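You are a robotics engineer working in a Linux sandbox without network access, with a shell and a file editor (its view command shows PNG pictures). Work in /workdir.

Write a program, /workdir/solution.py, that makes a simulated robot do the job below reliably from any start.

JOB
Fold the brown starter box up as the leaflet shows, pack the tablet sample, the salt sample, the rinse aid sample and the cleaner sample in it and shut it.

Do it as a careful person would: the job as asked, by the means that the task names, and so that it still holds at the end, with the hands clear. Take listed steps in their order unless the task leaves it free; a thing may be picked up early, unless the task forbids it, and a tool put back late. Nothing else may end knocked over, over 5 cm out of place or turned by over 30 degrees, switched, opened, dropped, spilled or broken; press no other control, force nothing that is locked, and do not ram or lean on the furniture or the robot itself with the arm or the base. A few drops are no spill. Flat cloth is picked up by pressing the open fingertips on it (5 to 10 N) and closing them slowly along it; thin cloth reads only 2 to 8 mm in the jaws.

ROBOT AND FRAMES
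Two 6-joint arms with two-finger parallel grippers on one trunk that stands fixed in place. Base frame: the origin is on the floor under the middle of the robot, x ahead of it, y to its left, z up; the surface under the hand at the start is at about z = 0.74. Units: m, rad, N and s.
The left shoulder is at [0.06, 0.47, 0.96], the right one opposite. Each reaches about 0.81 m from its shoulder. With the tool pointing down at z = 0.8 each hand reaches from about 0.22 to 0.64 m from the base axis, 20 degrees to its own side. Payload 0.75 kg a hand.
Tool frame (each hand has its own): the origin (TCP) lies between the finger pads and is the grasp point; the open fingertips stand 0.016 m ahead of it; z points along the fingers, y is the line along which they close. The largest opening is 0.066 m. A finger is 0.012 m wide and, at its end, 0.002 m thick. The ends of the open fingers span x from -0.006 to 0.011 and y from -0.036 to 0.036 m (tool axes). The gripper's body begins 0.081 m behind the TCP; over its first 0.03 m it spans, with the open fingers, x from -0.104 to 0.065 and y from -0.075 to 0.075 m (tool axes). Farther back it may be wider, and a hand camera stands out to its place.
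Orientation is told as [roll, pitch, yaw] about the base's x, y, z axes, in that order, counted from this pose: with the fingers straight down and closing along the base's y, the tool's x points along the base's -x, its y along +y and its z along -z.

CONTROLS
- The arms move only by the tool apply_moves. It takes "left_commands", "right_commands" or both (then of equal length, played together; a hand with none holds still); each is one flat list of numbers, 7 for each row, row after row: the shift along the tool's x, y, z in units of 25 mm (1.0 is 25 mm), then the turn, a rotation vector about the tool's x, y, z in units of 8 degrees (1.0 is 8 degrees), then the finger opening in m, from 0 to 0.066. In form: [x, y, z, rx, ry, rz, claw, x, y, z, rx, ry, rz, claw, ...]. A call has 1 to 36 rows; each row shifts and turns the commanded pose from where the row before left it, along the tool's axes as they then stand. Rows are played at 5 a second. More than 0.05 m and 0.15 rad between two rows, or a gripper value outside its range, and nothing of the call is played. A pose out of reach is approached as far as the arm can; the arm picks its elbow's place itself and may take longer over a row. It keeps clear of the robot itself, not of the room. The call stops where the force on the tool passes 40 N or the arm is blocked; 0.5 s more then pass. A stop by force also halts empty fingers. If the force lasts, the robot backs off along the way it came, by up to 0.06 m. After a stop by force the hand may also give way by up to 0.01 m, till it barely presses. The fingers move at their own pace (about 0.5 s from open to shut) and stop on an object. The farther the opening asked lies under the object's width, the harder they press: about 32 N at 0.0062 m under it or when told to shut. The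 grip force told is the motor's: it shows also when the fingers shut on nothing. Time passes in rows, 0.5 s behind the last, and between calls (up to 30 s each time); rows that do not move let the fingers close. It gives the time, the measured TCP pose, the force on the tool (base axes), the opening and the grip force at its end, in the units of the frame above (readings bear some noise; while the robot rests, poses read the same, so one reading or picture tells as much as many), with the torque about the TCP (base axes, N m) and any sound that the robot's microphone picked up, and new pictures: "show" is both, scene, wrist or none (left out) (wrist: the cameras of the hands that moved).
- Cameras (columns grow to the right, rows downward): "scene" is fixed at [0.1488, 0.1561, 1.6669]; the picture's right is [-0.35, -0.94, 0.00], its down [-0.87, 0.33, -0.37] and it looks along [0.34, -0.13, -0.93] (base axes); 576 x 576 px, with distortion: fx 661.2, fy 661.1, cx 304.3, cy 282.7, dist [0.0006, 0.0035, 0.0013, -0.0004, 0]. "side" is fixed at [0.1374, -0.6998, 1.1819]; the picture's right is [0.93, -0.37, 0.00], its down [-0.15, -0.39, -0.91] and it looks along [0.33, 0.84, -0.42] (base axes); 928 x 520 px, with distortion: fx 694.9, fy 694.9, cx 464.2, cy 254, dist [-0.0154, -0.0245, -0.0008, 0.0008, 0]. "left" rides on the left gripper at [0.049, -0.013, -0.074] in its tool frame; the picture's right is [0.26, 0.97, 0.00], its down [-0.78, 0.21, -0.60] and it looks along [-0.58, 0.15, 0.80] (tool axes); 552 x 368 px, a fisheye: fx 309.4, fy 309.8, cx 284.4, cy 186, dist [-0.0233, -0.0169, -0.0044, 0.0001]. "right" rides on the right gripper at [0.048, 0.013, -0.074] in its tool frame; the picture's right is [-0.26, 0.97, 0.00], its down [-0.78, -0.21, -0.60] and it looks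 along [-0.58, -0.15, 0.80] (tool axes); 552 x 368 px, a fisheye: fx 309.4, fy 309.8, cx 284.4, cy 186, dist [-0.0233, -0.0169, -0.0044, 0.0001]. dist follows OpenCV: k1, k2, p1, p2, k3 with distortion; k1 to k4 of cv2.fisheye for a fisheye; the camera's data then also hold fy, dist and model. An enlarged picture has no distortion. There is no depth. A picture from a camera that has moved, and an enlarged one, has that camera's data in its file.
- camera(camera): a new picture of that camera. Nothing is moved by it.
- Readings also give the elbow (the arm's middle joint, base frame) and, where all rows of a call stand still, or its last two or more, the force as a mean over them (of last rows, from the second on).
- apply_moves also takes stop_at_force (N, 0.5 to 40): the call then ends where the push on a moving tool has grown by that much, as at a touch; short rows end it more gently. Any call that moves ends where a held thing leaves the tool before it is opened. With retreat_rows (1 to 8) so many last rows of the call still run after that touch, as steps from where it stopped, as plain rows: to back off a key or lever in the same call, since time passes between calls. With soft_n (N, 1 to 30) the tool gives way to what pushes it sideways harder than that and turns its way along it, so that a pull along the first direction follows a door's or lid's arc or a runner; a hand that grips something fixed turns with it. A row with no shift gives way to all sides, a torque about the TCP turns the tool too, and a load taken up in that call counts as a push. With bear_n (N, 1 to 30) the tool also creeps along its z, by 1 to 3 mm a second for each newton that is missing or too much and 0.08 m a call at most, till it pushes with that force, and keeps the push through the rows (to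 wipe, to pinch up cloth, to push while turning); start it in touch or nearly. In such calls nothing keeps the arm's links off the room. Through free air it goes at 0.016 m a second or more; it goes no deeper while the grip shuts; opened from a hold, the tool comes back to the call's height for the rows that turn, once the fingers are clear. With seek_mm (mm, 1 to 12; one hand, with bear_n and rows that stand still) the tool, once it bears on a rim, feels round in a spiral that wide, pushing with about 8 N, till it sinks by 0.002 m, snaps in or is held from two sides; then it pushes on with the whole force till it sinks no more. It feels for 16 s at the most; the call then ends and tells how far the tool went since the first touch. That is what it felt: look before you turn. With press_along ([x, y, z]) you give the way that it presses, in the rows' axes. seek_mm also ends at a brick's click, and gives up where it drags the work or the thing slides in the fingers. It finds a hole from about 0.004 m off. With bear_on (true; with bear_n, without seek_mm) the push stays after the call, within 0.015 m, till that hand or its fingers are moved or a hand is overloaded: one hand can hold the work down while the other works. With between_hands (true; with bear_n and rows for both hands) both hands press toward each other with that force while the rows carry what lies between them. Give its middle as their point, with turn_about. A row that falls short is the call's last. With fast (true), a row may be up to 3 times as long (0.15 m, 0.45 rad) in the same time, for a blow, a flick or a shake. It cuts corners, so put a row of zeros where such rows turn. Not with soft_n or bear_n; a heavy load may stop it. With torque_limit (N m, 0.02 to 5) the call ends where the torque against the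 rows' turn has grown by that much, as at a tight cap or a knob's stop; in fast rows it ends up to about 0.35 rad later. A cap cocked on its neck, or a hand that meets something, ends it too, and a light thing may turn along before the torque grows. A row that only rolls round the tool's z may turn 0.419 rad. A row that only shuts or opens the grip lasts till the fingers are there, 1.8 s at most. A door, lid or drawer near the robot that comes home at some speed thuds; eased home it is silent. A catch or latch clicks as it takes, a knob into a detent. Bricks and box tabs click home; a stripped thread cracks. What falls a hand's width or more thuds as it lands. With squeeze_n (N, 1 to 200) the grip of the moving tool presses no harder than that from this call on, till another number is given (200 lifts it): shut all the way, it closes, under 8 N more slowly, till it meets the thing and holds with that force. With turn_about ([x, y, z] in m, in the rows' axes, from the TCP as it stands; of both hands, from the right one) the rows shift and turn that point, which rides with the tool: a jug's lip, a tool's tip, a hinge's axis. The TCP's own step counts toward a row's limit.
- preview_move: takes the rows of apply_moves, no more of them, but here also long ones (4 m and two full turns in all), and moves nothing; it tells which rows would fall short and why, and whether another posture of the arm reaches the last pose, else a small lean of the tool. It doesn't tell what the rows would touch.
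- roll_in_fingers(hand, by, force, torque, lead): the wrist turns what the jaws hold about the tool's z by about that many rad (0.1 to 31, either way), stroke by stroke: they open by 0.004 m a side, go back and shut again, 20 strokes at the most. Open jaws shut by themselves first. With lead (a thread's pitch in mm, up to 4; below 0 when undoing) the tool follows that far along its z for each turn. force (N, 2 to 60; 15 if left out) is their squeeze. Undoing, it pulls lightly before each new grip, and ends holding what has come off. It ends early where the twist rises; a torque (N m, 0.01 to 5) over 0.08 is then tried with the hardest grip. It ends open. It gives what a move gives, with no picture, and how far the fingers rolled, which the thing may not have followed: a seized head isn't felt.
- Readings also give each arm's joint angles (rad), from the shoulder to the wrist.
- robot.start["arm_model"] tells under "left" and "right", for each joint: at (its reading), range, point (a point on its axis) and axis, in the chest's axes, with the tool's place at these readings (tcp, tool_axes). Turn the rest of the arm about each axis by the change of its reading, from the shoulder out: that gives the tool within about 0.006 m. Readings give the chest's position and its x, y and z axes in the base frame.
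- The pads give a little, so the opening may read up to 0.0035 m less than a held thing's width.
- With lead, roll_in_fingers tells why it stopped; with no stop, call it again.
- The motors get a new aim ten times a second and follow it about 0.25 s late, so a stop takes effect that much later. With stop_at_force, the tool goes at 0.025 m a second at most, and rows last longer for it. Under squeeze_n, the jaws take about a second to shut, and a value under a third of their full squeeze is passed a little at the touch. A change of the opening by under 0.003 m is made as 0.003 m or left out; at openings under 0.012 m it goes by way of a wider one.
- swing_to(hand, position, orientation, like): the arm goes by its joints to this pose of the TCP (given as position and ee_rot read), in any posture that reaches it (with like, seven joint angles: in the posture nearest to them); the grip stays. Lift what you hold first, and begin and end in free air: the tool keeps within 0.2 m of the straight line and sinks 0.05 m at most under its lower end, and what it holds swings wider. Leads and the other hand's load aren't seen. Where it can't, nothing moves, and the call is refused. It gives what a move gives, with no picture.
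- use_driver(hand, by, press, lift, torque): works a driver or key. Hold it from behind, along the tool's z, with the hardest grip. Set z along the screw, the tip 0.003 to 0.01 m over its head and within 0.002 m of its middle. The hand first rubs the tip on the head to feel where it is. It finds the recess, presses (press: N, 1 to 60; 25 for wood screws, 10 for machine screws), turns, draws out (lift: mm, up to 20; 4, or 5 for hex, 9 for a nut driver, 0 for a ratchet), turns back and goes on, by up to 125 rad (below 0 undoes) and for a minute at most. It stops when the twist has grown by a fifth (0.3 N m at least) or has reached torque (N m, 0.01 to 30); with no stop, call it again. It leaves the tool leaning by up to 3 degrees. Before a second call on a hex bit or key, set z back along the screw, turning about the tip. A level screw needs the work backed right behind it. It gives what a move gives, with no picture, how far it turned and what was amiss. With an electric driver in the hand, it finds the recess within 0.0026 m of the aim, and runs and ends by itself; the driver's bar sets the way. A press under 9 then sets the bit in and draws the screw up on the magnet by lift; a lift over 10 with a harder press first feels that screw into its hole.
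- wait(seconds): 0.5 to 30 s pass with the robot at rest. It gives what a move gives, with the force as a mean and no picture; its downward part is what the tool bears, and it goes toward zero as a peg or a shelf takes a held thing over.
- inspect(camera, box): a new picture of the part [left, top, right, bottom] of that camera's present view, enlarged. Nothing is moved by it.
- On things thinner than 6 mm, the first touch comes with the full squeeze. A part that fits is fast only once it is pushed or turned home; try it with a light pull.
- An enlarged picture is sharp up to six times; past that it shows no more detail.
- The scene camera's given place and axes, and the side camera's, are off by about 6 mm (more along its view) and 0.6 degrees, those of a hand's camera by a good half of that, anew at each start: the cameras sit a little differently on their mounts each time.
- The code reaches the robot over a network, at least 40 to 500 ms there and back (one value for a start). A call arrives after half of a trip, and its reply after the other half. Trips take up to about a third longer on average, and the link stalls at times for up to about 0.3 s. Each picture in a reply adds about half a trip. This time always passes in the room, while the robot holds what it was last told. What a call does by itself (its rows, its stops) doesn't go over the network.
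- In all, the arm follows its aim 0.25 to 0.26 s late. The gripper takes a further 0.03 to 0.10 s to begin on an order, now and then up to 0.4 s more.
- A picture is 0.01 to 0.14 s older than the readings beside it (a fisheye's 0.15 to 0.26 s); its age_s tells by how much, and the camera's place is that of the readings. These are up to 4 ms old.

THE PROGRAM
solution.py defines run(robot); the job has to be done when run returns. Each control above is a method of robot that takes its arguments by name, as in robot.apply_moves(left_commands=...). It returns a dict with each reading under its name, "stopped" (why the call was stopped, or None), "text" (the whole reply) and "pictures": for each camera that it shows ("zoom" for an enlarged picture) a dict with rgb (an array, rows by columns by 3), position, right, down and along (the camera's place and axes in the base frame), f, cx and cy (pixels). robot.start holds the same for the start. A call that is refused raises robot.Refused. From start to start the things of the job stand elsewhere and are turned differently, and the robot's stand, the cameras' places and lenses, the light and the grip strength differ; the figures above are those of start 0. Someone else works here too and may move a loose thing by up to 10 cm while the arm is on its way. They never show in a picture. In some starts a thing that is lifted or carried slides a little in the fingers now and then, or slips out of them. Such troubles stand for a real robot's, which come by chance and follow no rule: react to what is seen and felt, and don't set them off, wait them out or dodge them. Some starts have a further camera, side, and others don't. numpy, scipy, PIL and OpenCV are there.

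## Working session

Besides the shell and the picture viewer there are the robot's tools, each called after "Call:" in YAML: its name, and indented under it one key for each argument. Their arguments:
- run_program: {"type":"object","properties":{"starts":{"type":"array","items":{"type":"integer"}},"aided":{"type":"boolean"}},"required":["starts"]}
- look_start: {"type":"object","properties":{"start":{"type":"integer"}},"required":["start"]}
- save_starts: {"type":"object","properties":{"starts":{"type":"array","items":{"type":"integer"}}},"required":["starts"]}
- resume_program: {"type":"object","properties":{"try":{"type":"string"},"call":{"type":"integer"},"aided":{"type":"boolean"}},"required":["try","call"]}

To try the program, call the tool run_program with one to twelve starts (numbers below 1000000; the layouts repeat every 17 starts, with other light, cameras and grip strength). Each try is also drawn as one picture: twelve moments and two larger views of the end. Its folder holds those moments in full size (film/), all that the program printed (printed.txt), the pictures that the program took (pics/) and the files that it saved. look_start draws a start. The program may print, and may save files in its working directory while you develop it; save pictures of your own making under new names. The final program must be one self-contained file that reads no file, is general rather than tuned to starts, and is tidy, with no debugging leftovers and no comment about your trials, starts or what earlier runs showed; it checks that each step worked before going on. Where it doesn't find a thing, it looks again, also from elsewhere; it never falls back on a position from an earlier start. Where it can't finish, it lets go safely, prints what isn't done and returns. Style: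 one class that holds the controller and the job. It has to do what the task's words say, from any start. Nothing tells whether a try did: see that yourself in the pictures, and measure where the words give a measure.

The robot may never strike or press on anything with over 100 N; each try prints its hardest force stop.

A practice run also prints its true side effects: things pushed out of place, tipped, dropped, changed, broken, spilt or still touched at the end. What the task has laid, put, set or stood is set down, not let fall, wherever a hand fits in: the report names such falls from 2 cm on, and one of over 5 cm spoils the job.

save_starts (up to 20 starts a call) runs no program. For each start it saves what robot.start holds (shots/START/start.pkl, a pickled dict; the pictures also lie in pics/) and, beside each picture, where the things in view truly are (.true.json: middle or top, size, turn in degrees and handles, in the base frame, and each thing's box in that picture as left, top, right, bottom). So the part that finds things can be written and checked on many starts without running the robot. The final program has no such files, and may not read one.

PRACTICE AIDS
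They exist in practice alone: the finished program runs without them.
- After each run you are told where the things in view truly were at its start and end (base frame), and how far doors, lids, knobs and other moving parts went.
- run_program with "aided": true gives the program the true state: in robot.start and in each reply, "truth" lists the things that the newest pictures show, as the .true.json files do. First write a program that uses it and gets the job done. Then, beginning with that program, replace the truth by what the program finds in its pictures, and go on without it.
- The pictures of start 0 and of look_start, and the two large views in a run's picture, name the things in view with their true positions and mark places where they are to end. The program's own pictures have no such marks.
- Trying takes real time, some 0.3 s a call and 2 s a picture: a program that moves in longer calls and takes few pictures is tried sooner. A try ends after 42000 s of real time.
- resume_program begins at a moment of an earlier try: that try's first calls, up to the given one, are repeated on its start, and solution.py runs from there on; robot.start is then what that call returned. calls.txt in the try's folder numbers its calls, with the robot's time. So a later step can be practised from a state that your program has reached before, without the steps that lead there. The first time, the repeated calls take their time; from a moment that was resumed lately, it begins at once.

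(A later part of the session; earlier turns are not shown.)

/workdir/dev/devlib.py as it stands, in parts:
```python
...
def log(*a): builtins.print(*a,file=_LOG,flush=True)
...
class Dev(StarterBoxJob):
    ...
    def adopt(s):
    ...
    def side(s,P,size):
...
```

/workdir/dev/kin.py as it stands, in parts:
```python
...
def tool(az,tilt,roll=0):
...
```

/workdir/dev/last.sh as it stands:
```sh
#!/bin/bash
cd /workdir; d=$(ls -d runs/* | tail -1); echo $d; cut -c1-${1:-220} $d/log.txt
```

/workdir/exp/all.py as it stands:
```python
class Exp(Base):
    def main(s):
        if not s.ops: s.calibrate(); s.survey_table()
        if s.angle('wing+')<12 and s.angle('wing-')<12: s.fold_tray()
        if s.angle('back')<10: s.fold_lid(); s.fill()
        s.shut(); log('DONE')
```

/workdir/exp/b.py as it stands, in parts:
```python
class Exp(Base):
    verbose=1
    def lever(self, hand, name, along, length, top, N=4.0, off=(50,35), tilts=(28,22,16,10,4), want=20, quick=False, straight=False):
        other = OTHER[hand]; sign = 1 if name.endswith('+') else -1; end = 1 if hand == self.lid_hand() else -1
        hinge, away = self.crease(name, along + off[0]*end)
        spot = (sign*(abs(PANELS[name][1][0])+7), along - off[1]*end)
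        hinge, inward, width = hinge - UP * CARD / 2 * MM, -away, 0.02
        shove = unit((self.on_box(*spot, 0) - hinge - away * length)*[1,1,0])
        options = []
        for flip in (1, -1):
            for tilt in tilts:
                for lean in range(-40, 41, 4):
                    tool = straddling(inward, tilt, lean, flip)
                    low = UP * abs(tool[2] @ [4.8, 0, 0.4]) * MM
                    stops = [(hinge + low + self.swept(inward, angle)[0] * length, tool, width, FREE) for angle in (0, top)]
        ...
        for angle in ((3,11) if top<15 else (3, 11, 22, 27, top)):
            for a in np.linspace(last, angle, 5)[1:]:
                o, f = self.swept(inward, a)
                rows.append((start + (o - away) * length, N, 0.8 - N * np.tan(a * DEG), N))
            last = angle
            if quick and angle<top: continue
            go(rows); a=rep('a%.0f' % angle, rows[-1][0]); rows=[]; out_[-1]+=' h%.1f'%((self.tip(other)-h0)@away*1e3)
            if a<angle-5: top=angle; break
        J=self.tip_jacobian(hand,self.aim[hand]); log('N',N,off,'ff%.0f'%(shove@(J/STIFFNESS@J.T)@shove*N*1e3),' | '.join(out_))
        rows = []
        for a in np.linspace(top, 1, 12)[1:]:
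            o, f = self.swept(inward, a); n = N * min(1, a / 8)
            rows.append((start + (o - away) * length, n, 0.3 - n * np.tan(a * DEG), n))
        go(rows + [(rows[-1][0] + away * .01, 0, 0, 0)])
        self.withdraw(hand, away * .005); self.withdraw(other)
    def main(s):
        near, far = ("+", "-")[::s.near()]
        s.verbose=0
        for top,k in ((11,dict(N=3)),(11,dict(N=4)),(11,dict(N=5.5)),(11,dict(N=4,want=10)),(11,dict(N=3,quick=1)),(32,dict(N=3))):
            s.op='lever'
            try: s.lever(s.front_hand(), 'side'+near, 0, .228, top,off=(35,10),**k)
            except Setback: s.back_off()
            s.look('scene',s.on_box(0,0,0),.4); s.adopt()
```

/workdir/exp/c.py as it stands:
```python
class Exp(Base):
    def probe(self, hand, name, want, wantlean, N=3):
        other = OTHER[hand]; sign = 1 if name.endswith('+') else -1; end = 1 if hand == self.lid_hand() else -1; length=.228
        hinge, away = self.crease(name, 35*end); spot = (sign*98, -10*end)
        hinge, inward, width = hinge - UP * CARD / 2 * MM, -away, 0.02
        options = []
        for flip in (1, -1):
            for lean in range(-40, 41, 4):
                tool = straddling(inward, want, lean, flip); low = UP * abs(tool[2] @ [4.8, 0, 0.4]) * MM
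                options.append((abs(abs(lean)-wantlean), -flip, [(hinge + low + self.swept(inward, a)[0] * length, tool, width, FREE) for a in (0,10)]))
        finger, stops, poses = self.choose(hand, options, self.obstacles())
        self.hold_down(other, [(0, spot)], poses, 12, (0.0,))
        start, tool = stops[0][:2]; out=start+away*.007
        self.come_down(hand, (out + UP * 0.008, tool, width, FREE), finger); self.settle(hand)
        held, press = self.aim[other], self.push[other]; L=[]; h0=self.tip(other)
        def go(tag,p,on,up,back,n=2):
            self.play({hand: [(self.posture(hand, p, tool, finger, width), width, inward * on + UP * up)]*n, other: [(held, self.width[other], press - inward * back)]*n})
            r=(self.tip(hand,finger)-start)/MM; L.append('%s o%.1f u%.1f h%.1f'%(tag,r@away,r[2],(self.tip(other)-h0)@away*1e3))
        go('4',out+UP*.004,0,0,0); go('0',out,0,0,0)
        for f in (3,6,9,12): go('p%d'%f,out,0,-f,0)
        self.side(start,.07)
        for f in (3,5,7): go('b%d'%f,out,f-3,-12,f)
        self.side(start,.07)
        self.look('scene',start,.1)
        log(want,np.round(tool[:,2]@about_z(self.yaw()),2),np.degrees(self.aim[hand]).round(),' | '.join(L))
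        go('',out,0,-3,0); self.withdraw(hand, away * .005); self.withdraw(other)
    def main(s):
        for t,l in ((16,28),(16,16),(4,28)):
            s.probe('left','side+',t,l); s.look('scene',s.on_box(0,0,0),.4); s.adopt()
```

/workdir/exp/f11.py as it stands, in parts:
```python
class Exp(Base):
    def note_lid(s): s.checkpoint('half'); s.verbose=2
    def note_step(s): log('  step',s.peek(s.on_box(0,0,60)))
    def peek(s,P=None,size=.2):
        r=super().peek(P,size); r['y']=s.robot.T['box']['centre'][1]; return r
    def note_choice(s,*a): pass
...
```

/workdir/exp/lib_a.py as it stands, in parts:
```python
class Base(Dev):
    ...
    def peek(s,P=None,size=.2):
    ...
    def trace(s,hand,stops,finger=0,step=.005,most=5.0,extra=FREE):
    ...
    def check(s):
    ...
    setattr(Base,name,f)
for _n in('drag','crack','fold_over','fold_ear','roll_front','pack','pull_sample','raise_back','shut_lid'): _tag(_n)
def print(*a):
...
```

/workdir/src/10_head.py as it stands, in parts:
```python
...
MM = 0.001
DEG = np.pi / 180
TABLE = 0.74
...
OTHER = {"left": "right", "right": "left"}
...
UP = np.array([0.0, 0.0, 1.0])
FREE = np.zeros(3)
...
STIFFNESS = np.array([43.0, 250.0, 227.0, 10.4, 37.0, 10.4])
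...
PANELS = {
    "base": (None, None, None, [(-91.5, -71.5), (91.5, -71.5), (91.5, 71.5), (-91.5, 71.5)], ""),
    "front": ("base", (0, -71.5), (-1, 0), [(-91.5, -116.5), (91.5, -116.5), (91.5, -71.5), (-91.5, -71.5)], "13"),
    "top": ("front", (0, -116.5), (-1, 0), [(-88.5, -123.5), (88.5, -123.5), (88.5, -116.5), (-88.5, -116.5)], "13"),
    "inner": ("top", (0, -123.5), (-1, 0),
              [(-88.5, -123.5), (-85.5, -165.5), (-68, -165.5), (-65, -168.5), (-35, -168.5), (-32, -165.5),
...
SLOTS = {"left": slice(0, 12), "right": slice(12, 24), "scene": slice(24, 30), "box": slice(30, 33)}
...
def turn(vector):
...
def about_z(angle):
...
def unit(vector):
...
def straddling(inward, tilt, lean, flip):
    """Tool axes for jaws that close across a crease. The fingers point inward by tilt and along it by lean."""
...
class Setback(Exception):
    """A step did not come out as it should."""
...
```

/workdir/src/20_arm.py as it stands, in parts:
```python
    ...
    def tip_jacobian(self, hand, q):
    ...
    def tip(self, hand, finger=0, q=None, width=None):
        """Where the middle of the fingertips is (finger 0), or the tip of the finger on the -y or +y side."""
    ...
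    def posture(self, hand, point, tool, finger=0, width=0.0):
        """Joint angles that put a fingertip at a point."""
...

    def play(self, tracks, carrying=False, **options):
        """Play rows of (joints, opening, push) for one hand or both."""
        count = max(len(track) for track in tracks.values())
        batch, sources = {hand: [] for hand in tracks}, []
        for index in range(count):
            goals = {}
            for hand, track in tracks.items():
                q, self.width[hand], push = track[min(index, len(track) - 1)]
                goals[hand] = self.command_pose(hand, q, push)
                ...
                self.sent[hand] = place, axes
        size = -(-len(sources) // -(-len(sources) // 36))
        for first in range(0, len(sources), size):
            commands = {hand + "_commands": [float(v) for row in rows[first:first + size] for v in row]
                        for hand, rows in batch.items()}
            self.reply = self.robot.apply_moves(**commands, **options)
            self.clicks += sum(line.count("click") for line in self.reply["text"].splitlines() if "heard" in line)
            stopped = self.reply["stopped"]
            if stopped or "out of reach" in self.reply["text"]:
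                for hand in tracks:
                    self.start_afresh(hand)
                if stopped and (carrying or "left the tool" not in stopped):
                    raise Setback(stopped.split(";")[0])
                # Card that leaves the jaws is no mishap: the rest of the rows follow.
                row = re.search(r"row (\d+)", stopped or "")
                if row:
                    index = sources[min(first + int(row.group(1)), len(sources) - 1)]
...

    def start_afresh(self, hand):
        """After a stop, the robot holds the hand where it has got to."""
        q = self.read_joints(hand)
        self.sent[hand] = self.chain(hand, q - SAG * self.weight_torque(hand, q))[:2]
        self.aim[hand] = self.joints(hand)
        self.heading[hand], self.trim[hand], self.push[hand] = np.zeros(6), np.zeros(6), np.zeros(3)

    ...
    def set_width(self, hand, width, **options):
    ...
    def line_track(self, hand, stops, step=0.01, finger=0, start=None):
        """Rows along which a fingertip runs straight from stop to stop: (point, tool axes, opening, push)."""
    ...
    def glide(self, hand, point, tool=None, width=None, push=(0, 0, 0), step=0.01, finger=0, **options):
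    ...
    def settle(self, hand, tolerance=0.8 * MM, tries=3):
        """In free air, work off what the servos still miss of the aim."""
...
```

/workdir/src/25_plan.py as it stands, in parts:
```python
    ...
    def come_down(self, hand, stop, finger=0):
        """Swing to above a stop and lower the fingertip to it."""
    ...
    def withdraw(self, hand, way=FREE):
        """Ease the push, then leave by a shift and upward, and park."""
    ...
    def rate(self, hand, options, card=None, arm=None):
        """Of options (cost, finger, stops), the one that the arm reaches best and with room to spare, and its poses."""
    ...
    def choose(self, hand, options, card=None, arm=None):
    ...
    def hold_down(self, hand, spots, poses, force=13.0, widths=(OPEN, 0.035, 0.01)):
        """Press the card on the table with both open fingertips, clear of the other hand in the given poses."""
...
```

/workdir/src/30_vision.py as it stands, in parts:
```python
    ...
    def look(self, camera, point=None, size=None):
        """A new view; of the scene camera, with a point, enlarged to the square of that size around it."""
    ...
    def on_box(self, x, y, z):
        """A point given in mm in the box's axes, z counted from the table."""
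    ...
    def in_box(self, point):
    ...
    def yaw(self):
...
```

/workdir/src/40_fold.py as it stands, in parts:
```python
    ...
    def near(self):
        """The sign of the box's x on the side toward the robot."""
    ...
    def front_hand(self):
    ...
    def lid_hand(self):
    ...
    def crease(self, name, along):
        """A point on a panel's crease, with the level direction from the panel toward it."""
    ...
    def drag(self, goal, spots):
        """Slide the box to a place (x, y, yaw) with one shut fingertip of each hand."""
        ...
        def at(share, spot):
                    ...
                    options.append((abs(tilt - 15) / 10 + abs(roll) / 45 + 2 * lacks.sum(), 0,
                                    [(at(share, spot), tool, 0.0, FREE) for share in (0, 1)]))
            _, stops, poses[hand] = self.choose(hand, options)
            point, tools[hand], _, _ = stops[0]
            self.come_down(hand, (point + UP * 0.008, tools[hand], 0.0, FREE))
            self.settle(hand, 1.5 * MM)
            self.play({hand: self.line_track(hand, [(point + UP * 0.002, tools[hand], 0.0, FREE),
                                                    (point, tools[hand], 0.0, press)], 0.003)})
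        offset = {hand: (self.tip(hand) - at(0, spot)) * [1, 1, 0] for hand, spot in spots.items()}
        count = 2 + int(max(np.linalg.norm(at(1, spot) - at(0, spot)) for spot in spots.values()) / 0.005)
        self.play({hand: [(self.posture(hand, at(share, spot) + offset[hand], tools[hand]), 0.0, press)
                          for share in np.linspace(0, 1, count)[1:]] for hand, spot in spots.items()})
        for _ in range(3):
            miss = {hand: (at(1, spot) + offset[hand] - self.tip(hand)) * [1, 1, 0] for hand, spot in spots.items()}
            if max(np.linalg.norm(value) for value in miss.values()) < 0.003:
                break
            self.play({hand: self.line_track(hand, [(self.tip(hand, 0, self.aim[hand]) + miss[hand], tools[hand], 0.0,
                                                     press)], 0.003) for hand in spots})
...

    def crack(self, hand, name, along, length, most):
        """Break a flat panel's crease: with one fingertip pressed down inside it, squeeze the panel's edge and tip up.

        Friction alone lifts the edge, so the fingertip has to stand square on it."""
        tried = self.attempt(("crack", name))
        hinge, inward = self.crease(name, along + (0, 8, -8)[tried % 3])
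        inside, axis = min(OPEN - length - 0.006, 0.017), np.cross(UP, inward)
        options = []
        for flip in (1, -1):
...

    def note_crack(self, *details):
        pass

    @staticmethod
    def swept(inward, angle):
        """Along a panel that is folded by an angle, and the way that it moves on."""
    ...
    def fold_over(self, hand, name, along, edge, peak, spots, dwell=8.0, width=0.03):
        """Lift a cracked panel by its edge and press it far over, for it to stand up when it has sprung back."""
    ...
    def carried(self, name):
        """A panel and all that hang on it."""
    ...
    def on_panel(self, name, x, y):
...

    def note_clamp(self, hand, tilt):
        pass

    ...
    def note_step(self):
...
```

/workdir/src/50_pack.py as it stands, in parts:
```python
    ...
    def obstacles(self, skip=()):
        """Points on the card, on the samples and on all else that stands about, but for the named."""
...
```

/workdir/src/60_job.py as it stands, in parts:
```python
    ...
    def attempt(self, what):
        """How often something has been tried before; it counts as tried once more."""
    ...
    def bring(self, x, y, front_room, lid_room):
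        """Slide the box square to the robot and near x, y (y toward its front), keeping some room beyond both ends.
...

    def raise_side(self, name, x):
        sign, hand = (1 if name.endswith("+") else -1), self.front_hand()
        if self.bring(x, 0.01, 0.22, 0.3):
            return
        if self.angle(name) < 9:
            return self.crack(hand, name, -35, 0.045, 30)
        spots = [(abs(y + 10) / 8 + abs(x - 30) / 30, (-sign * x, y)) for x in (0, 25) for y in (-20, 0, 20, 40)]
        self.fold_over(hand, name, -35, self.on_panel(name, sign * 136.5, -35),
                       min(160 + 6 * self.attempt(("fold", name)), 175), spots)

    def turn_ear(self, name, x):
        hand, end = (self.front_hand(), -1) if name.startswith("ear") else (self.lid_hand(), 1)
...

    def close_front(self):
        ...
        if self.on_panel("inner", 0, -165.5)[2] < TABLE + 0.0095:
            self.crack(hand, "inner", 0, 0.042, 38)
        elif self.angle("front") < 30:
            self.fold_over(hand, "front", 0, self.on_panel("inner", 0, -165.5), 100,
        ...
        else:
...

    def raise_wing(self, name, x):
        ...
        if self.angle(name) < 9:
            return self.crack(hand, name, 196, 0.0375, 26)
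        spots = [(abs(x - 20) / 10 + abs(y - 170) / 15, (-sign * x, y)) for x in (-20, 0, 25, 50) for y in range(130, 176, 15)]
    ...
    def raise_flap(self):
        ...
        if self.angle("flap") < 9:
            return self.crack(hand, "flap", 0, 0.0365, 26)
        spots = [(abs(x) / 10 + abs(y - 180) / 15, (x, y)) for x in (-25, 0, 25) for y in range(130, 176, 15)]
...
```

```bash
cd /workdir; dev/last.sh 300; d=$(ls -d runs/* | tail -1); ls $d/pics | grep png | head -20; python3 dev/mont.py view/a.png 3 0.55 $(ls $d/pics/*zoom*.png | head -12 | awk 'NR%4!=0')
```

```text
runs/088_start3
   TEXT call 69 left hand out of reach, : row 10 (row 10: joint 2 at its end (1 is at the shoulder); short by 0.006 m and 0.0 rad)
   TEXT call 70 left hand out of reach, : row 1 (row 1: joint 2 at its end (1 is at the shoulder); short by 0.023 m and 0.017 rad)
   TEXT call 71 left hand out of reach, : row 1 (row 1: joint 2 at its end (1 is at the shoulder); short by 0.019 m and 0.017 rad)
   TEXT call 72 left hand out of reach, : row 1 (row 1: joint 2 at its end (1 is at the shoulder); short by 0.018 m and 0.017 rad)
   STOP call 73 stopped in row 2 (right hand): the force on the tool passed its limit at 46
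   TEXT call 73 left hand out of reach, : row 1 (row 1: joint 2 at its end (1 is at the shoulder); short by 0.017 m and 0.017 rad)
 tool, finger, width), width, inward * on + UP * up)]*n, other: [(held, self.width[other], press - inward * back)]*n})
    ~~~~~~~~~^^^^^^^^^^^^^^^^^^^^^^^^^^^^^^^^^^^^^^^^^^^^^^^^^^^^^^^^^^^^^^^^^^^^^^^^^^^^^^^^^^^^^^^^^^^^^^^^^^^^^^^^^^^^^^^^^^^^^^^^^^^^^^^^^^^^^^^^^^^^^^^^^^^^^
  File "solution.py", line 306, in play
    raise Setback(stopped.split(";")[0])
<run_path>.Setback: stopped in row 2 (right hand): the force on the tool passed its limit at 46 N (the readings are from after the stop)

076_zoom.png
```

View /workdir/view/a.png

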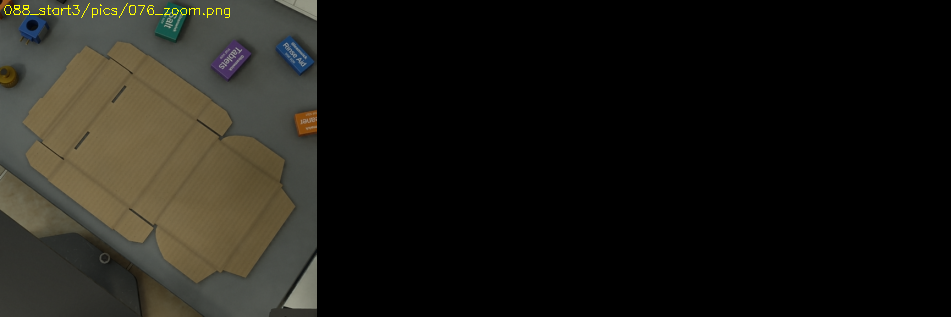

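```bash
cd /workdir; python3 - <<'EOF'
p='src/20_arm.py'; s=open(p).read() if False else None
import glob
for p in glob.glob('src/*.py'):
    s=open(p).read()
    if 'def play' in s:
        old=s[s.index('            if stopped or "out of reach" in self.reply["text"]:'):s.index('    def start_afresh')]
        new='''            if stopped:
                for hand in tracks:
                    self.start_afresh(hand)
                if carrying or "left the tool" not in stopped:
                    raise Setback(stopped.split(";")[0])
                # Card that leaves the jaws is no mishap: the rest of the rows follow.
                row = re.search(r"row (\\d+)", stopped)
                if row:
                    index = sources[min(first + int(row.group(1)), len(sources) - 1)]
                    self.play({hand: track[min(index, len(track) - 1):] for hand, track in tracks.items()})
                return
            short = [hand for hand in tracks if f"{hand} hand out of reach" in self.reply["text"]]
            for hand in short:
                self.start_afresh(hand)
            if short:
                return

'''
        open(p,'w').write(s.replace(old,new)); print(p)
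EOF
grep -h "out of reach" runs/*/log.txt | cut -c1-60 | sed 's/[0-9]//g' | sort | uniq -c | sort -rn | head -5
python3 - <<'EOF'
p='/workdir/exp/c.py'; s=open(p).read()
s=s[:s.index("        for t,l in")]+'''        if not s.ops>1: s.drag(np.array([.36,-.02,np.pi]),{'left':(0,-90),'right':(0,175)}); s.check()
        for t,l in ((16,28),(16,20),(4,24)):
            s.probe('left','side+',t,l); s.look('scene',s.on_box(0,0,0),.4); s.adopt()
'''
s=s.replace("for f in (3,6,9,12): go","for f in (3,6,9): go").replace("for f in (3,5,7): go('b%d'%f,out,f-3,-12,f)\n        self.side(start,.07)","for f in (2,4): go('b%d'%f,out,f,-9,f+3)\n        self.side(start,.07)\n        for f in (6,3,1.5): go('e%d'%f,out,4,-f,5)\n        self.side(start,.07)").replace("self.look('scene',start,.1)\n","pass\n")
open(p,'w').write(s)
EOF
python3 dev/mk.py exp/c.py 077_start3 0
```

```text
src/20_arm.py
     27    TEXT call  right hand out of reach, : row  (row : th
     25    TEXT call  left hand out of reach, approached as far a
     18    TEXT call  left hand out of reach, : row  (row : joi
     12    TEXT call  left hand out of reach, : row  (row : join
      7    TEXT call  right hand out of reach, approached as far a
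resume runs/077_start3 call 61
```

Call:
resume_program:
  try: "077_start3"
  call: 61
  aided: true

```text
start 3: the program ran to its end; ended at 225 s after 104 calls; force stops 0; side effects: none; picture: runs/089_start3/film.png
truly, at the start (base frame, m): brown starter box middle [0.395, -0.025, 0.741], turned 179.0 degrees; tablet sample middle [0.606, -0.083, 0.749], turned 175.0 degrees; brown starter box inside top [0.395, -0.026, 0.743], turned 179.0 degrees; salt sample middle [0.604, 0.042, 0.749], turned -166.0 degrees; rinse aid sample middle [0.677, -0.167, 0.749], turned -104.0 degrees; cleaner sample middle [0.595, -0.258, 0.749], turned 136.0 degrees; brown starter box front wall middle [0.396, 0.07, 0.741], turned to -0.0 degrees (shut 90.0, open 0.0); brown starter box wall top middle [0.396, 0.096, 0.741], turned to -0.0 degrees (shut 90.0, open 0.0); brown starter box right front ear middle [0.282, 0.074, 0.741], turned to -0.0 degrees (shut 90.0, open 0.0); brown starter box lid middle [0.392, -0.208, 0.741], turned to -0.0 degrees (shut 90.0, open 0.0); brown starter box inner wall middle [0.397, 0.121, 0.741], turned to 0.0 degrees (shut 90.0, open 0.0); brown starter box right side middle [0.28, -0.023, 0.741], turned to 0.0 degrees (shut 90.0, open 0.0); brown starter box lid flap middle [0.391, -0.292, 0.741], turned to 0.0 degrees (shut 90.0, open 0.0); brown starter box right lid wing middle [0.288, -0.209, 0.741], turned to 0.0 degrees (shut 90.0, open 0.0); brown starter box back wall middle [0.393, -0.119, 0.741], turned to -0.0 degrees (shut 90.0, open 0.0); brass hose adapter middle [0.358, 0.212, 0.759], turned -90.0 degrees
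truly, at the end (base frame, m): brown starter box middle [0.376, -0.021, 0.742], turned -179.0 degrees; tablet sample middle [0.606, -0.083, 0.749], turned 175.0 degrees; brown starter box inside top [0.376, -0.022, 0.743], turned -179.0 degrees; salt sample middle [0.604, 0.042, 0.749], turned -166.0 degrees; rinse aid sample middle [0.677, -0.167, 0.749], turned -104.0 degrees; cleaner sample middle [0.595, -0.258, 0.749], turned 136.0 degrees; green flow restrictor middle [0.353, 0.33, 0.746], turned -90.0 degrees; inlet valve body middle [0.452, 0.44, 0.765], turned -90.0 degrees; yellow strainer middle [0.348, 0.275, 0.75], turned -90.0 degrees; brown starter box lid flap middle [0.382, -0.288, 0.742], turned to 0.0 degrees (shut 90.0, open 0.0); orange coil middle [0.446, 0.311, 0.755], turned -95.0 degrees; bamboo tray middle [0.423, -0.563, 0.751], turned -90.0 degrees; steel plunger middle [0.433, 0.588, 0.765], turned -90.0 degrees; brass hose adapter middle [0.358, 0.212, 0.759], turned -90.0 degrees; plunger block middle [0.433, 0.61, 0.748], turned -90.0 degrees; brown starter box right lid wing middle [0.277, -0.209, 0.742], turned to 0.0 degrees (shut 90.0, open 0.0)
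truly, parts that move: brown starter box front wall turns from 90 (shut) to 0 (open) degrees: -0 at the start, -0 to -0 on the way, 0 at the end; brown starter box wall top turns from 90 (shut) to 0 (open) degrees: -0 at the start, -0 to -0 on the way, 0 at the end; brown starter box right front ear turns from 90 (shut) to 0 (open) degrees: -0 at the start, -0 to -0 on the way, 0 at the end; brown starter box lid turns from 90 (shut) to 0 (open) degrees: -0 at the start, -0 to -0 on the way, -0 at the end; brown starter box inner wall turns from 90 (shut) to 0 (open) degrees: 0 at the start, 0 to 0 on the way, -0 at the end; brown starter box right side turns from 90 (shut) to 0 (open) degrees: 0 at the start, 0 to 0 on the way, 0 at the end; brown starter box lid flap turns from 90 (shut) to 0 (open) degrees: 0 at the start, 0 to 0 on the way, 0 at the end; brown starter box right lid wing turns from 90 (shut) to 0 (open) degrees: 0 at the start, 0 to 0 on the way, 0 at the end
```

```bash
cd /workdir; dev/last.sh 400; d=$(ls -d runs/* | tail -1); python3 dev/mont.py view/a.png 3 0.55 $(python3 -c "
import glob,cv2
print(' '.join(f for f in sorted(glob.glob('$d/pics/*zoom*.png')) if cv2.imread(f).shape[1]>700))")
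```

```text
runs/089_start3
 0 c81 t117 drag |  =>  @369,-20,-180 d[9, 0, 0]
16 [ 0.21  0.64 -0.74] [ -33.   69.   43.  -46.   65. -109.] 4 o6.7 u3.2 h0.0 | 0 o7.3 u0.2 h0.0 | p3 o7.6 u-0.7 h0.1 | p6 o7.5 u-0.8 h0.1 | p9 o7.3 u-0.9 h0.1 | b2 o7.4 u-0.9 h5.2 | b4 o7.1 u-0.8 h5.8 | e6 o7.2 u-0.6 h5.7 | e3 o7.4 u-0.5 h5.6 | e1 o7.5 u-0.3 h5.6
16 [ 0.21  0.64 -0.74] [ -32.   69.   42.  -46.   64. -110.] 4 o6.7 u4.4 h0.0 | 0 o6.5 u0.6 h0.0 | p3 o7.0 u-0.4 h0.1 | p6 o6.9 u-0.6 h0.1 | p9 o6.8 u-0.8 h0.1 | b2 o6.9 u-0.9 h4.1 | b4 o6.8 u-0.8 h4.5 | e6 o6.9 u-0.7 h4.6 | e3 o7.0 u-0.5 h4.5 | e1 o7.0 u-0.4 h4.5
4 [ 0.06  0.47 -0.88] [ -37.   65.   44.  -28.   59. -117.] 4 o6.6 u4.2 h0.0 | 0 o7.0 u1.1 h0.0 | p3 o7.3 u0.1 h0.1 | p6 o7.7 u0.1 h0.2 | p9 o7.3 u0.3 h0.1 | b2 o6.8 u0.2 h0.3 | b4 o4.8 u0.2 h7.9 | e6 o4.4 u0.0 h12.3 | e3 o1.8 u0.1 h12.3 | e1 o1.9 u-0.1 h12.2
```

View /workdir/view/a.png

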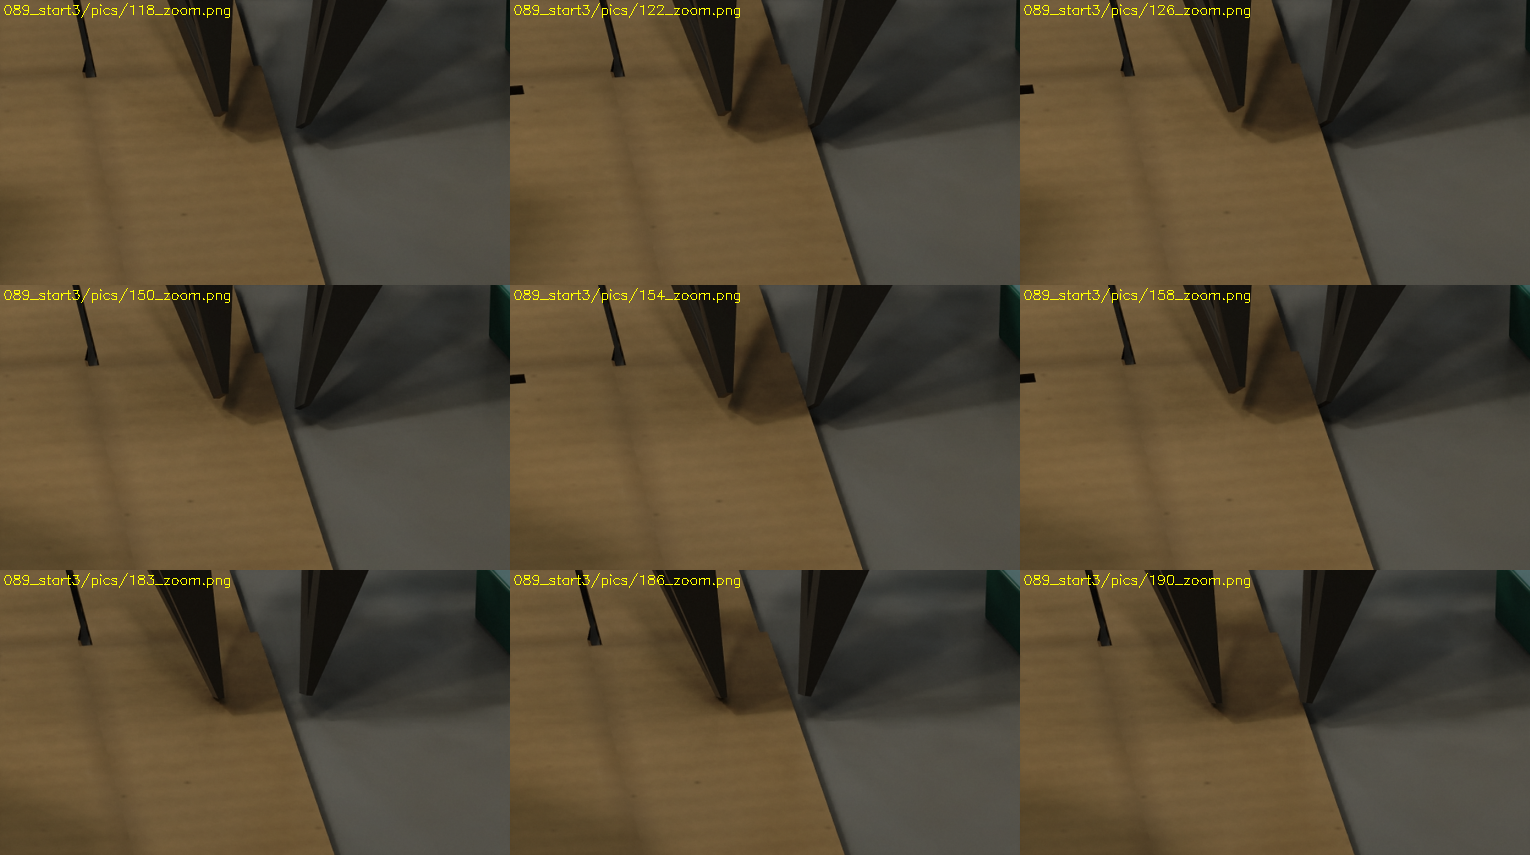

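```bash
cd /workdir; python3 - <<'EOF'
p='exp/b.py'; s=open(p).read()
s=s.replace("tilts=(28,22,16,10,4)","tilts=(22,16,10)").replace("-away, 0.02","-away, 0.05").replace("log('N',N,off,","log('N',N,np.round(tool[:,2]@about_z(self.yaw()),2),np.degrees(poses[0][0]).round(),")
s=s.replace("(11,dict(N=3)),(11,dict(N=4)),(11,dict(N=5.5)),(11,dict(N=4,want=10)),(11,dict(N=3,quick=1)),(32,dict(N=3))","(11,dict(N=3)),(11,dict(N=4.5,tilts=(10,))),(11,dict(N=3,quick=1,tilts=(22,))),(11,dict(N=3,quick=1,tilts=(10,))),(32,dict(N=3)),(32,dict(N=3,quick=1))")
open(p,'w').write(s)
EOF
python3 dev/mk.py exp/b.py 089_start3 0
```

```text
resume runs/089_start3 call 81
```

Call:
resume_program:
  try: "089_start3"
  call: 81
  aided: true

```text
start 3: the program ran to its end; ended at 325 s after 132 calls; force stops 0; side effects: none; picture: runs/090_start3/film.png
truly, at the start (base frame, m): brown starter box middle [0.395, -0.025, 0.741], turned 179.0 degrees; tablet sample middle [0.606, -0.083, 0.749], turned 175.0 degrees; brown starter box inside top [0.395, -0.026, 0.743], turned 179.0 degrees; salt sample middle [0.604, 0.042, 0.749], turned -166.0 degrees; rinse aid sample middle [0.677, -0.167, 0.749], turned -104.0 degrees; cleaner sample middle [0.595, -0.258, 0.749], turned 136.0 degrees; brown starter box front wall middle [0.396, 0.07, 0.741], turned to -0.0 degrees (shut 90.0, open 0.0); brown starter box wall top middle [0.396, 0.096, 0.741], turned to -0.0 degrees (shut 90.0, open 0.0); brown starter box right front ear middle [0.282, 0.074, 0.741], turned to -0.0 degrees (shut 90.0, open 0.0); brown starter box lid middle [0.392, -0.208, 0.741], turned to -0.0 degrees (shut 90.0, open 0.0); brown starter box inner wall middle [0.397, 0.121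, 0.741], turned to 0.0 degrees (shut 90.0, open 0.0); brown starter box right side middle [0.28, -0.023, 0.741], turned to 0.0 degrees (shut 90.0, open 0.0); brown starter box lid flap middle [0.391, -0.292, 0.741], turned to 0.0 degrees (shut 90.0, open 0.0); brown starter box right lid wing middle [0.288, -0.209, 0.741], turned to 0.0 degrees (shut 90.0, open 0.0); brown starter box back wall middle [0.393, -0.119, 0.741], turned to -0.0 degrees (shut 90.0, open 0.0); brass hose adapter middle [0.358, 0.212, 0.759], turned -90.0 degrees
truly, at the end (base frame, m): brown starter box middle [0.364, -0.024, 0.742], turned -180.0 degrees; tablet sample middle [0.606, -0.083, 0.749], turned 175.0 degrees; brown starter box inside top [0.364, -0.025, 0.743], turned -180.0 degrees; salt sample middle [0.604, 0.042, 0.749], turned -166.0 degrees; rinse aid sample middle [0.677, -0.167, 0.749], turned -104.0 degrees; cleaner sample middle [0.595, -0.258, 0.749], turned 136.0 degrees; green flow restrictor middle [0.353, 0.33, 0.746], turned -90.0 degrees; inlet valve body middle [0.452, 0.44, 0.765], turned -90.0 degrees; yellow strainer middle [0.348, 0.275, 0.75], turned -90.0 degrees; brown starter box lid flap middle [0.365, -0.291, 0.742], turned to 0.0 degrees (shut 90.0, open 0.0); orange coil middle [0.446, 0.311, 0.755], turned -95.0 degrees; bamboo tray middle [0.423, -0.563, 0.751], turned -90.0 degrees; steel plunger middle [0.433, 0.588, 0.765], turned -90.0 degrees; brass hose adapter middle [0.358, 0.212, 0.759], turned -90.0 degrees; plunger block middle [0.433, 0.61, 0.748], turned -90.0 degrees; brown starter box right lid wing middle [0.261, -0.21, 0.742], turned to 1.4 degrees (shut 90.0, open 0.0)
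truly, parts that move: brown starter box front wall turns from 90 (shut) to 0 (open) degrees: -0 at the start, -0 to 2.4 on the way, 1 at the end; brown starter box wall top turns from 90 (shut) to 0 (open) degrees: -0 at the start, -0 to -0 on the way, 0 at the end; brown starter box right front ear turns from 90 (shut) to 0 (open) degrees: -0 at the start, -0 to 0.1 on the way, 0.1 at the end; brown starter box lid turns from 90 (shut) to 0 (open) degrees: -0 at the start, -0 to 0.7 on the way, -0 at the end; brown starter box inner wall turns from 90 (shut) to 0 (open) degrees: 0 at the start, 0 to 0 on the way, -0 at the end; brown starter box right side turns from 90 (shut) to 0 (open) degrees: 0 at the start, 0 to 33.3 on the way, 9.3 at the end; brown starter box lid flap turns from 90 (shut) to 0 (open) degrees: 0 at the start, 0 to 0 on the way, 0 at the end; brown starter box right lid wing turns from 90 (shut) to 0 (open) degrees: 0 at the start, 0 to 1.7 on the way, 1.4 at the end
```

```bash
cd /workdir; dev/last.sh 330
```

```text
runs/090_start3
N 3 [ 0.14  0.59 -0.8 ] [ -36.   60.   57.  -43.   55. -106.] ff24 dn:-0.0/0.0 o5.1 u-1.0 y1 | push:-0.0/-0.0 o2.3 u-0.9 y6 h0.6 | a3:2.7/0.0 o3.2 u-0.8 y3 h0.8 | a11:10.5/2.5 o3.0 u-1.5 y3 h0.8
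N 4.5 [ 0.14  0.59 -0.8 ] [ -36.   60.   59.  -43.   54. -106.] ff37 dn:-0.0/1.1 o5.7 u-1.8 y2 | push:0.0/0.9 o0.7 u-1.3 y5 h13.2 | a3:2.8/1.0 o-0.1 u-1.9 y2 h14.2 | a11:10.2/4.3 o-0.1 u-1.8 y2 h13.8
N 3 [ 0.29  0.64 -0.71] [ -34.   67.   47.  -49.   67. -111.] ff24 dn:-0.0/1.0 o6.3 u-1.4 y3 | push:-0.0/0.9 o2.8 u-1.1 y5 h4.2 | a11:12.1/2.7 o1.9 u-3.6 y1 h4.8
N 3 [ 0.14  0.59 -0.8 ] [ -36.   60.   59.  -43.   54. -106.] ff24 dn:-0.0/1.1 o6.3 u-2.0 y2 | push:-0.0/1.1 o2.6 u-1.8 y5 h0.2 | a11:11.0/2.4 o3.3 u-2.8 y4 h0.5
N 3 [ 0.14  0.59 -0.8 ] [ -36.   60.   58.  -43.   54. -106.] ff24 dn:-0.0/1.2 o5.5 u-1.9 y1 | push:-0.0/1.2 o2.6 u-1.8 y4 h3.1 | a3:3.1/1.2 o2.5 u-2.2 y1 h4.3 | a11:10.9/2.3 o2.3 u-2.2 y1 h4.2 | a22:21.4/3.9 o2.0 u-2.7 y1 h4.1 | a27:26.6/4.3 o1.8 u-3.1 y2 h4.0 | a32:31.4/4.7 o1.4 u-3.2 y1 h4.0
N 3 [ 0.14  0.59 -0.8 ] [ -36.   60.   58.  -43.   54. -106.] ff24 dn:1.4/0.6 o6.0 u-7.1 y2 | push:1.4/0.6 o2.0 u-7.0 y4 h4.5 | a32:33.3/4.4 o-2.5 u-7.8 y0 h4.6
```

```bash
cd /workdir; cp -r src exp/old/src_081; python3 - <<'EOF'
p='src/40_fold.py'; s=open(p).read()
a=s.index("    def crack(self"); b=s.index("    @staticmethod\n    def swept")
new='''    def prying_stops(self, hand, hinge, edge, top):
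        """The attitudes in which one fingertip can stand on the table at a flat edge and rise with it about a hinge."""
        inward, length, options = unit((hinge - edge) * [1, 1, 0]), np.linalg.norm((hinge - edge)[:2]), []
        for flip in (1, -1):
            for tilt in (22, 16, 10):
                for lean in range(-40, 41, 4):
                    tool = straddling(inward, tilt, lean, flip)
                    foot = np.r_[hinge[:2], TABLE + abs(tool[2] @ [4.8, 0, 0.4]) * MM]
                    options.append((abs(tilt - 16) / 3 + abs(lean) / 12, -flip,
                                    [(foot + self.swept(inward, angle)[0] * length, tool, 0.05, FREE)
                                     for angle in (0, 1, 2, *np.arange(4, top + 1, 2))]))
        return self.rate(hand, options, self.obstacles(self.carried("front")))

    def pry(self, hand, hinge, edge, spots, top, force):
        """Break a crease of the flat card: butt an edge far from it against a fingertip, and lift that by friction."""
        other, inward = OTHER[hand], unit((hinge - edge) * [1, 1, 0])
        _, finger, stops, poses = self.prying_stops(hand, hinge, edge, top)
        start, tool, width, _ = stops[0]
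        shove = unit((self.on_box(*spots[0][1], 0) - start) * [1, 1, 0])
        poses += [(q + 2 * force * self.tip_jacobian(hand, q).T @ shove / STIFFNESS, width) for q, _ in poses]
        self.hold_down(other, spots, poses, 12, (0.0,))
        self.come_down(hand, (start - inward * 0.005 + UP * 0.008, tool, width, FREE), finger)
        self.settle(hand)
        held, press = self.aim[other], self.push[other]

        def both(rows):
            """Each row: the fingertip's place, its push ahead and up, and the holding hand's push against it."""
            self.play({hand: [(self.posture(hand, point, tool, finger, width), width, shove * ahead + UP * up)
                              for point, ahead, up, _ in rows],
                       other: [(held, 0.0, press - shove * against) for _, _, _, against in rows]})

        rows = [(start - inward * 0.004 + UP * height, 0, up, 0) for height, up in ((0.004, 0), (0.001, 0), (0, -2), (0, -5))]
        rows += [(start, force * share, -5, (force + 3.5) * share) for share in (0.2, 0.4, 0.6, 0.8, 1, 1, 1, 1, 1)]
        rows += [(start, force, up, force + 1 - 0.4 * up) for up in (-4, -3, -1.5, 0)]
        both(rows)
        arc = [(point, force, force * (0.25 - (point - hinge)[2] / ((hinge - point) @ inward)), force)
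               for point, _, _, _ in stops[1:]]
        both(arc)
        self.reply = self.robot.wait(seconds=2)
        self.note_step()
        both(arc[::-2][:-3] + [(arc[5][0], force * share, 0, force * share) for share in (0.7, 0.4, 0.1, 0)])
        self.withdraw(hand, -inward * 0.012)
        self.withdraw(other)

    def tilt_box(self, name, along, wall, top):
        """Break a flat panel's crease: hold the panel down, take a side wall in the jaws and tilt the box about that crease."""
        hand, sign = self.front_hand(), 1 if wall.endswith("+") else -1
        hinge, inward = self.crease(name, along)
        _, pivot, _, _, _ = PANELS[name]
        grip, options = self.on_panel(wall, sign * 114, -15 if name.startswith("side") else 15), []
        for flip in (1, -1):
            for lean in range(-44, 45, 4):
                tool = straddling(self.crease(wall, 0)[1], 90 - self.angle(wall), lean, flip)
                stops = []
                for angle in np.linspace(0, top, 13):
                    swing = turn(np.cross(inward, UP) * angle * DEG)
                    stops.append((hinge + swing @ (grip - hinge) + UP * angle / top * 0.004, swing @ tool, 0.0, FREE))
                options.append((abs(lean) / 12, 0, stops))
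        _, stops, poses = self.choose(hand, options, self.obstacles([wall]))
        spot = self.in_box(hinge - inward * 0.008)[:2]
        self.hold_down(OTHER[hand], [(0, spot)], poses, 12, (0.0,))
        point, tool, _, _ = stops[0]
        self.come_down(hand, (point - tool[:, 2] * 0.035, tool, 0.036, FREE))
        self.settle(hand)
        self.glide(hand, point)
        self.set_width(hand, 0.0, squeeze_n=200)
        self.doubtful = [wall, *self.carried(name)]
        self.trace(hand, stops[2::2], most=1.0)
        self.reply = self.robot.wait(seconds=2)
        self.note_step()
        self.play({hand: self.line_track(hand, stops[-2:4:-1])})
        self.withdraw(OTHER[hand])
        self.play({hand: self.line_track(hand, stops[4::-1])})
        self.set_width(hand, 0.03)
        self.estimate[SLOTS[name]] = 0.6 * (top - 14) * DEG
        self.withdraw(hand, -tool[:, 2] * 0.035)

'''
s=s[:a]+new+s[b:]
old='''        offset = {hand: (self.tip(hand) - at(0, spot)) * [1, 1, 0] for hand, spot in spots.items()}
'''
new='''        # The arms give by some millimetres before the card follows.
        offset = {hand: (self.tip(hand) - at(0, spot)) * [1, 1, 0] + unit(at(1, spot) - at(0, spot))
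                  * min(0.008, np.linalg.norm(at(1, spot) - at(0, spot))) for hand, spot in spots.items()}
'''
assert old in s; s=s.replace(old,new)
s=s.replace("        _, pivot, _, _, _ = PANELS[name]\n        grip,","        grip,")
open(p,'w').write(s)
p='src/60_job.py'; s=open(p).read()
a=s.index("    def raise_side"); b=s.index("    def turn_ear")
s=s[:a]+'''    def pry_side(self, name):
        """Break the first side's crease by lifting the opposite side's edge, with the hand that reaches it best."""
        sign, plans = (1 if name.endswith("+") else -1), []
        for hand, end in ((self.front_hand(), -1), (self.lid_hand(), 1)):
            hinge, edge = self.on_box(sign * 91.5, end * 45, 0), self.on_box(-sign * 136.5, end * 45, 0)
            plans.append((self.prying_stops(hand, hinge, edge, 38)[0], hand, hinge, edge, [(0, (sign * 97, -end * 5))]))
        self.doubtful = self.carried("side+") + self.carried("side-")
        self.pry(*min(plans, key=lambda plan: plan[0])[1:], 38, 3.0 + 0.7 * (self.attempt(("pry", name)) % 3))
        self.estimate[SLOTS[name]] = 13 * DEG

    def raise_side(self, name, x):
        sign, opposite = (1, "side-") if name.endswith("+") else (-1, "side+")
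        if self.bring(x, 0.035, 0.22, 0.3):
            return
        if self.angle(name) < 9:
            return self.tilt_box(name, 35, opposite, 38) if self.angle(opposite) > 60 else self.pry_side(name)
        spots = [(abs(y + 10) / 8 + abs(x - 30) / 30, (-sign * x, y)) for x in (0, 25) for y in (-20, 0, 20, 40)]
        self.fold_over(self.front_hand(), name, -35, self.on_panel(name, sign * 136.5, -35),
                       min(160 + 6 * self.attempt(("fold", name)), 175), spots)

'''+s[b:]
s=s.replace('''            self.crack(hand, "inner", 0, 0.042, 38)
''','''            self.doubtful = self.carried("front")
            self.pry(hand, self.on_box(0, -71.5, 0), self.on_box(0, -165.5, 0),
                     [(abs(y - 10) / 8, (0, y)) for y in range(0, 41, 10)], 34, 5.0 + self.attempt(("pry", "front")) % 3)
            self.estimate[SLOTS["front"]] = 8 * DEG
''')
s=s.replace('''            return self.crack(hand, name, 196, 0.0375, 26)''','''            return self.tilt_box(name, 190, "side-" if sign > 0 else "side+", 42)''')
s=s.replace('''            return self.crack(hand, "flap", 0, 0.0365, 26)''','''            return self.tilt_box("flap", 0, "side+" if self.near() < 0 else "side-", 40)''')
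open(p,'w').write(s)
p='exp/lib_a.py'; s=open(p).read()
s=s.replace("'drag','crack',","'drag','pry','tilt_box',")
a=s.index("    def note_crack"); b=s.index("    def note_clamp")
s=s[:a]+'''    def note_step(s):
        if s.aided: s.notes.append('top '+' '.join('%s%d'%kv for kv in s.peek(None,.5).items() if abs(kv[1]-s.angle(kv[0]))>2.5))
'''+s[b:]
open(p,'w').write(s)
EOF
python3 dev/mk.py exp/all.py 077_start3 0
```

```text
resume runs/077_start3 call 61
```

Call:
resume_program:
  try: "077_start3"
  call: 61
  aided: true

```text
start 3: the program ran to its end; ended at 1473 s after 865 calls; force stops 5, the hardest at 48 N; side effects: none; picture: runs/091_start3/film.png
truly, at the start (base frame, m): brown starter box middle [0.395, -0.025, 0.741], turned 179.0 degrees; tablet sample middle [0.606, -0.083, 0.749], turned 175.0 degrees; brown starter box inside top [0.395, -0.026, 0.743], turned 179.0 degrees; salt sample middle [0.604, 0.042, 0.749], turned -166.0 degrees; rinse aid sample middle [0.677, -0.167, 0.749], turned -104.0 degrees; cleaner sample middle [0.595, -0.258, 0.749], turned 136.0 degrees; brown starter box front wall middle [0.396, 0.07, 0.741], turned to -0.0 degrees (shut 90.0, open 0.0); brown starter box wall top middle [0.396, 0.096, 0.741], turned to -0.0 degrees (shut 90.0, open 0.0); brown starter box right front ear middle [0.282, 0.074, 0.741], turned to -0.0 degrees (shut 90.0, open 0.0); brown starter box lid middle [0.392, -0.208, 0.741], turned to -0.0 degrees (shut 90.0, open 0.0); brown starter box inner wall middle [0.397, 0.121, 0.741], turned to 0.0 degrees (shut 90.0, open 0.0); brown starter box right side middle [0.28, -0.023, 0.741], turned to 0.0 degrees (shut 90.0, open 0.0); brown starter box lid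 flap middle [0.391, -0.292, 0.741], turned to 0.0 degrees (shut 90.0, open 0.0); brown starter box right lid wing middle [0.288, -0.209, 0.741], turned to 0.0 degrees (shut 90.0, open 0.0); brown starter box back wall middle [0.393, -0.119, 0.741], turned to -0.0 degrees (shut 90.0, open 0.0); brass hose adapter middle [0.358, 0.212, 0.759], turned -90.0 degrees
truly, at the end (base frame, m): brown starter box middle [0.385, 0.057, 0.742], turned -179.0 degrees; tablet sample middle [0.606, -0.083, 0.749], turned 175.0 degrees; brown starter box inside top [0.385, 0.055, 0.743], turned -179.0 degrees; salt sample middle [0.604, 0.042, 0.749], turned -166.0 degrees; rinse aid sample middle [0.677, -0.167, 0.749], turned -104.0 degrees; cleaner sample middle [0.595, -0.258, 0.749], turned 136.0 degrees; brown starter box left front ear middle [0.447, 0.126, 0.763], turned to 89.6 degrees (shut 90.0, open 0.0); brown starter box wall top middle [0.384, 0.125, 0.787], turned to 81.0 degrees (shut 90.0, open 0.0); blue coil middle [0.446, 0.229, 0.755], turned -83.0 degrees; brown starter box left side middle [0.476, 0.058, 0.764], turned to 91.2 degrees (shut 90.0, open 0.0); black yoke middle [0.533, 0.27, 0.75], turned -86.0 degrees; brown starter box front wall middle [0.384, 0.129, 0.764], turned to 89.4 degrees (shut 90.0, open 0.0); brown starter box inner wall middle [0.384, 0.122, 0.765], turned to 98.0 degrees (shut 90.0, open 0.0); orange coil middle [0.446, 0.311, 0.755], turned -95.0 degrees; brass hose adapter middle [0.358, 0.212, 0.759], turned -90.0 degrees; bamboo tray middle [0.423, -0.563, 0.751], turned -90.0 degrees
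truly, parts that move: brown starter box front wall turns from 90 (shut) to 0 (open) degrees: -0 at the start, -0 to 96.9 on the way, 89.4 at the end; brown starter box wall top turns from 90 (shut) to 0 (open) degrees: -0 at the start, -0 to 97.9 on the way, 81 at the end; brown starter box right front ear turns from 90 (shut) to 0 (open) degrees: -0 at the start, -69.6 to 126.2 on the way, 89.6 at the end; brown starter box lid turns from 90 (shut) to 0 (open) degrees: -0 at the start, -2 to 3 on the way, -0 at the end; brown starter box inner wall turns from 90 (shut) to 0 (open) degrees: 0 at the start, -1.4 to 110.2 on the way, 98 at the end; brown starter box right side turns from 90 (shut) to 0 (open) degrees: 0 at the start, 0 to 158 on the way, 91.1 at the end; brown starter box lid flap turns from 90 (shut) to 0 (open) degrees: 0 at the start, 0 to 32.1 on the way, 8.3 at the end; brown starter box right lid wing turns from 90 (shut) to 0 (open) degrees: 0 at the start, 0 to 150.9 on the way, 89.5 at the end
EXC
```

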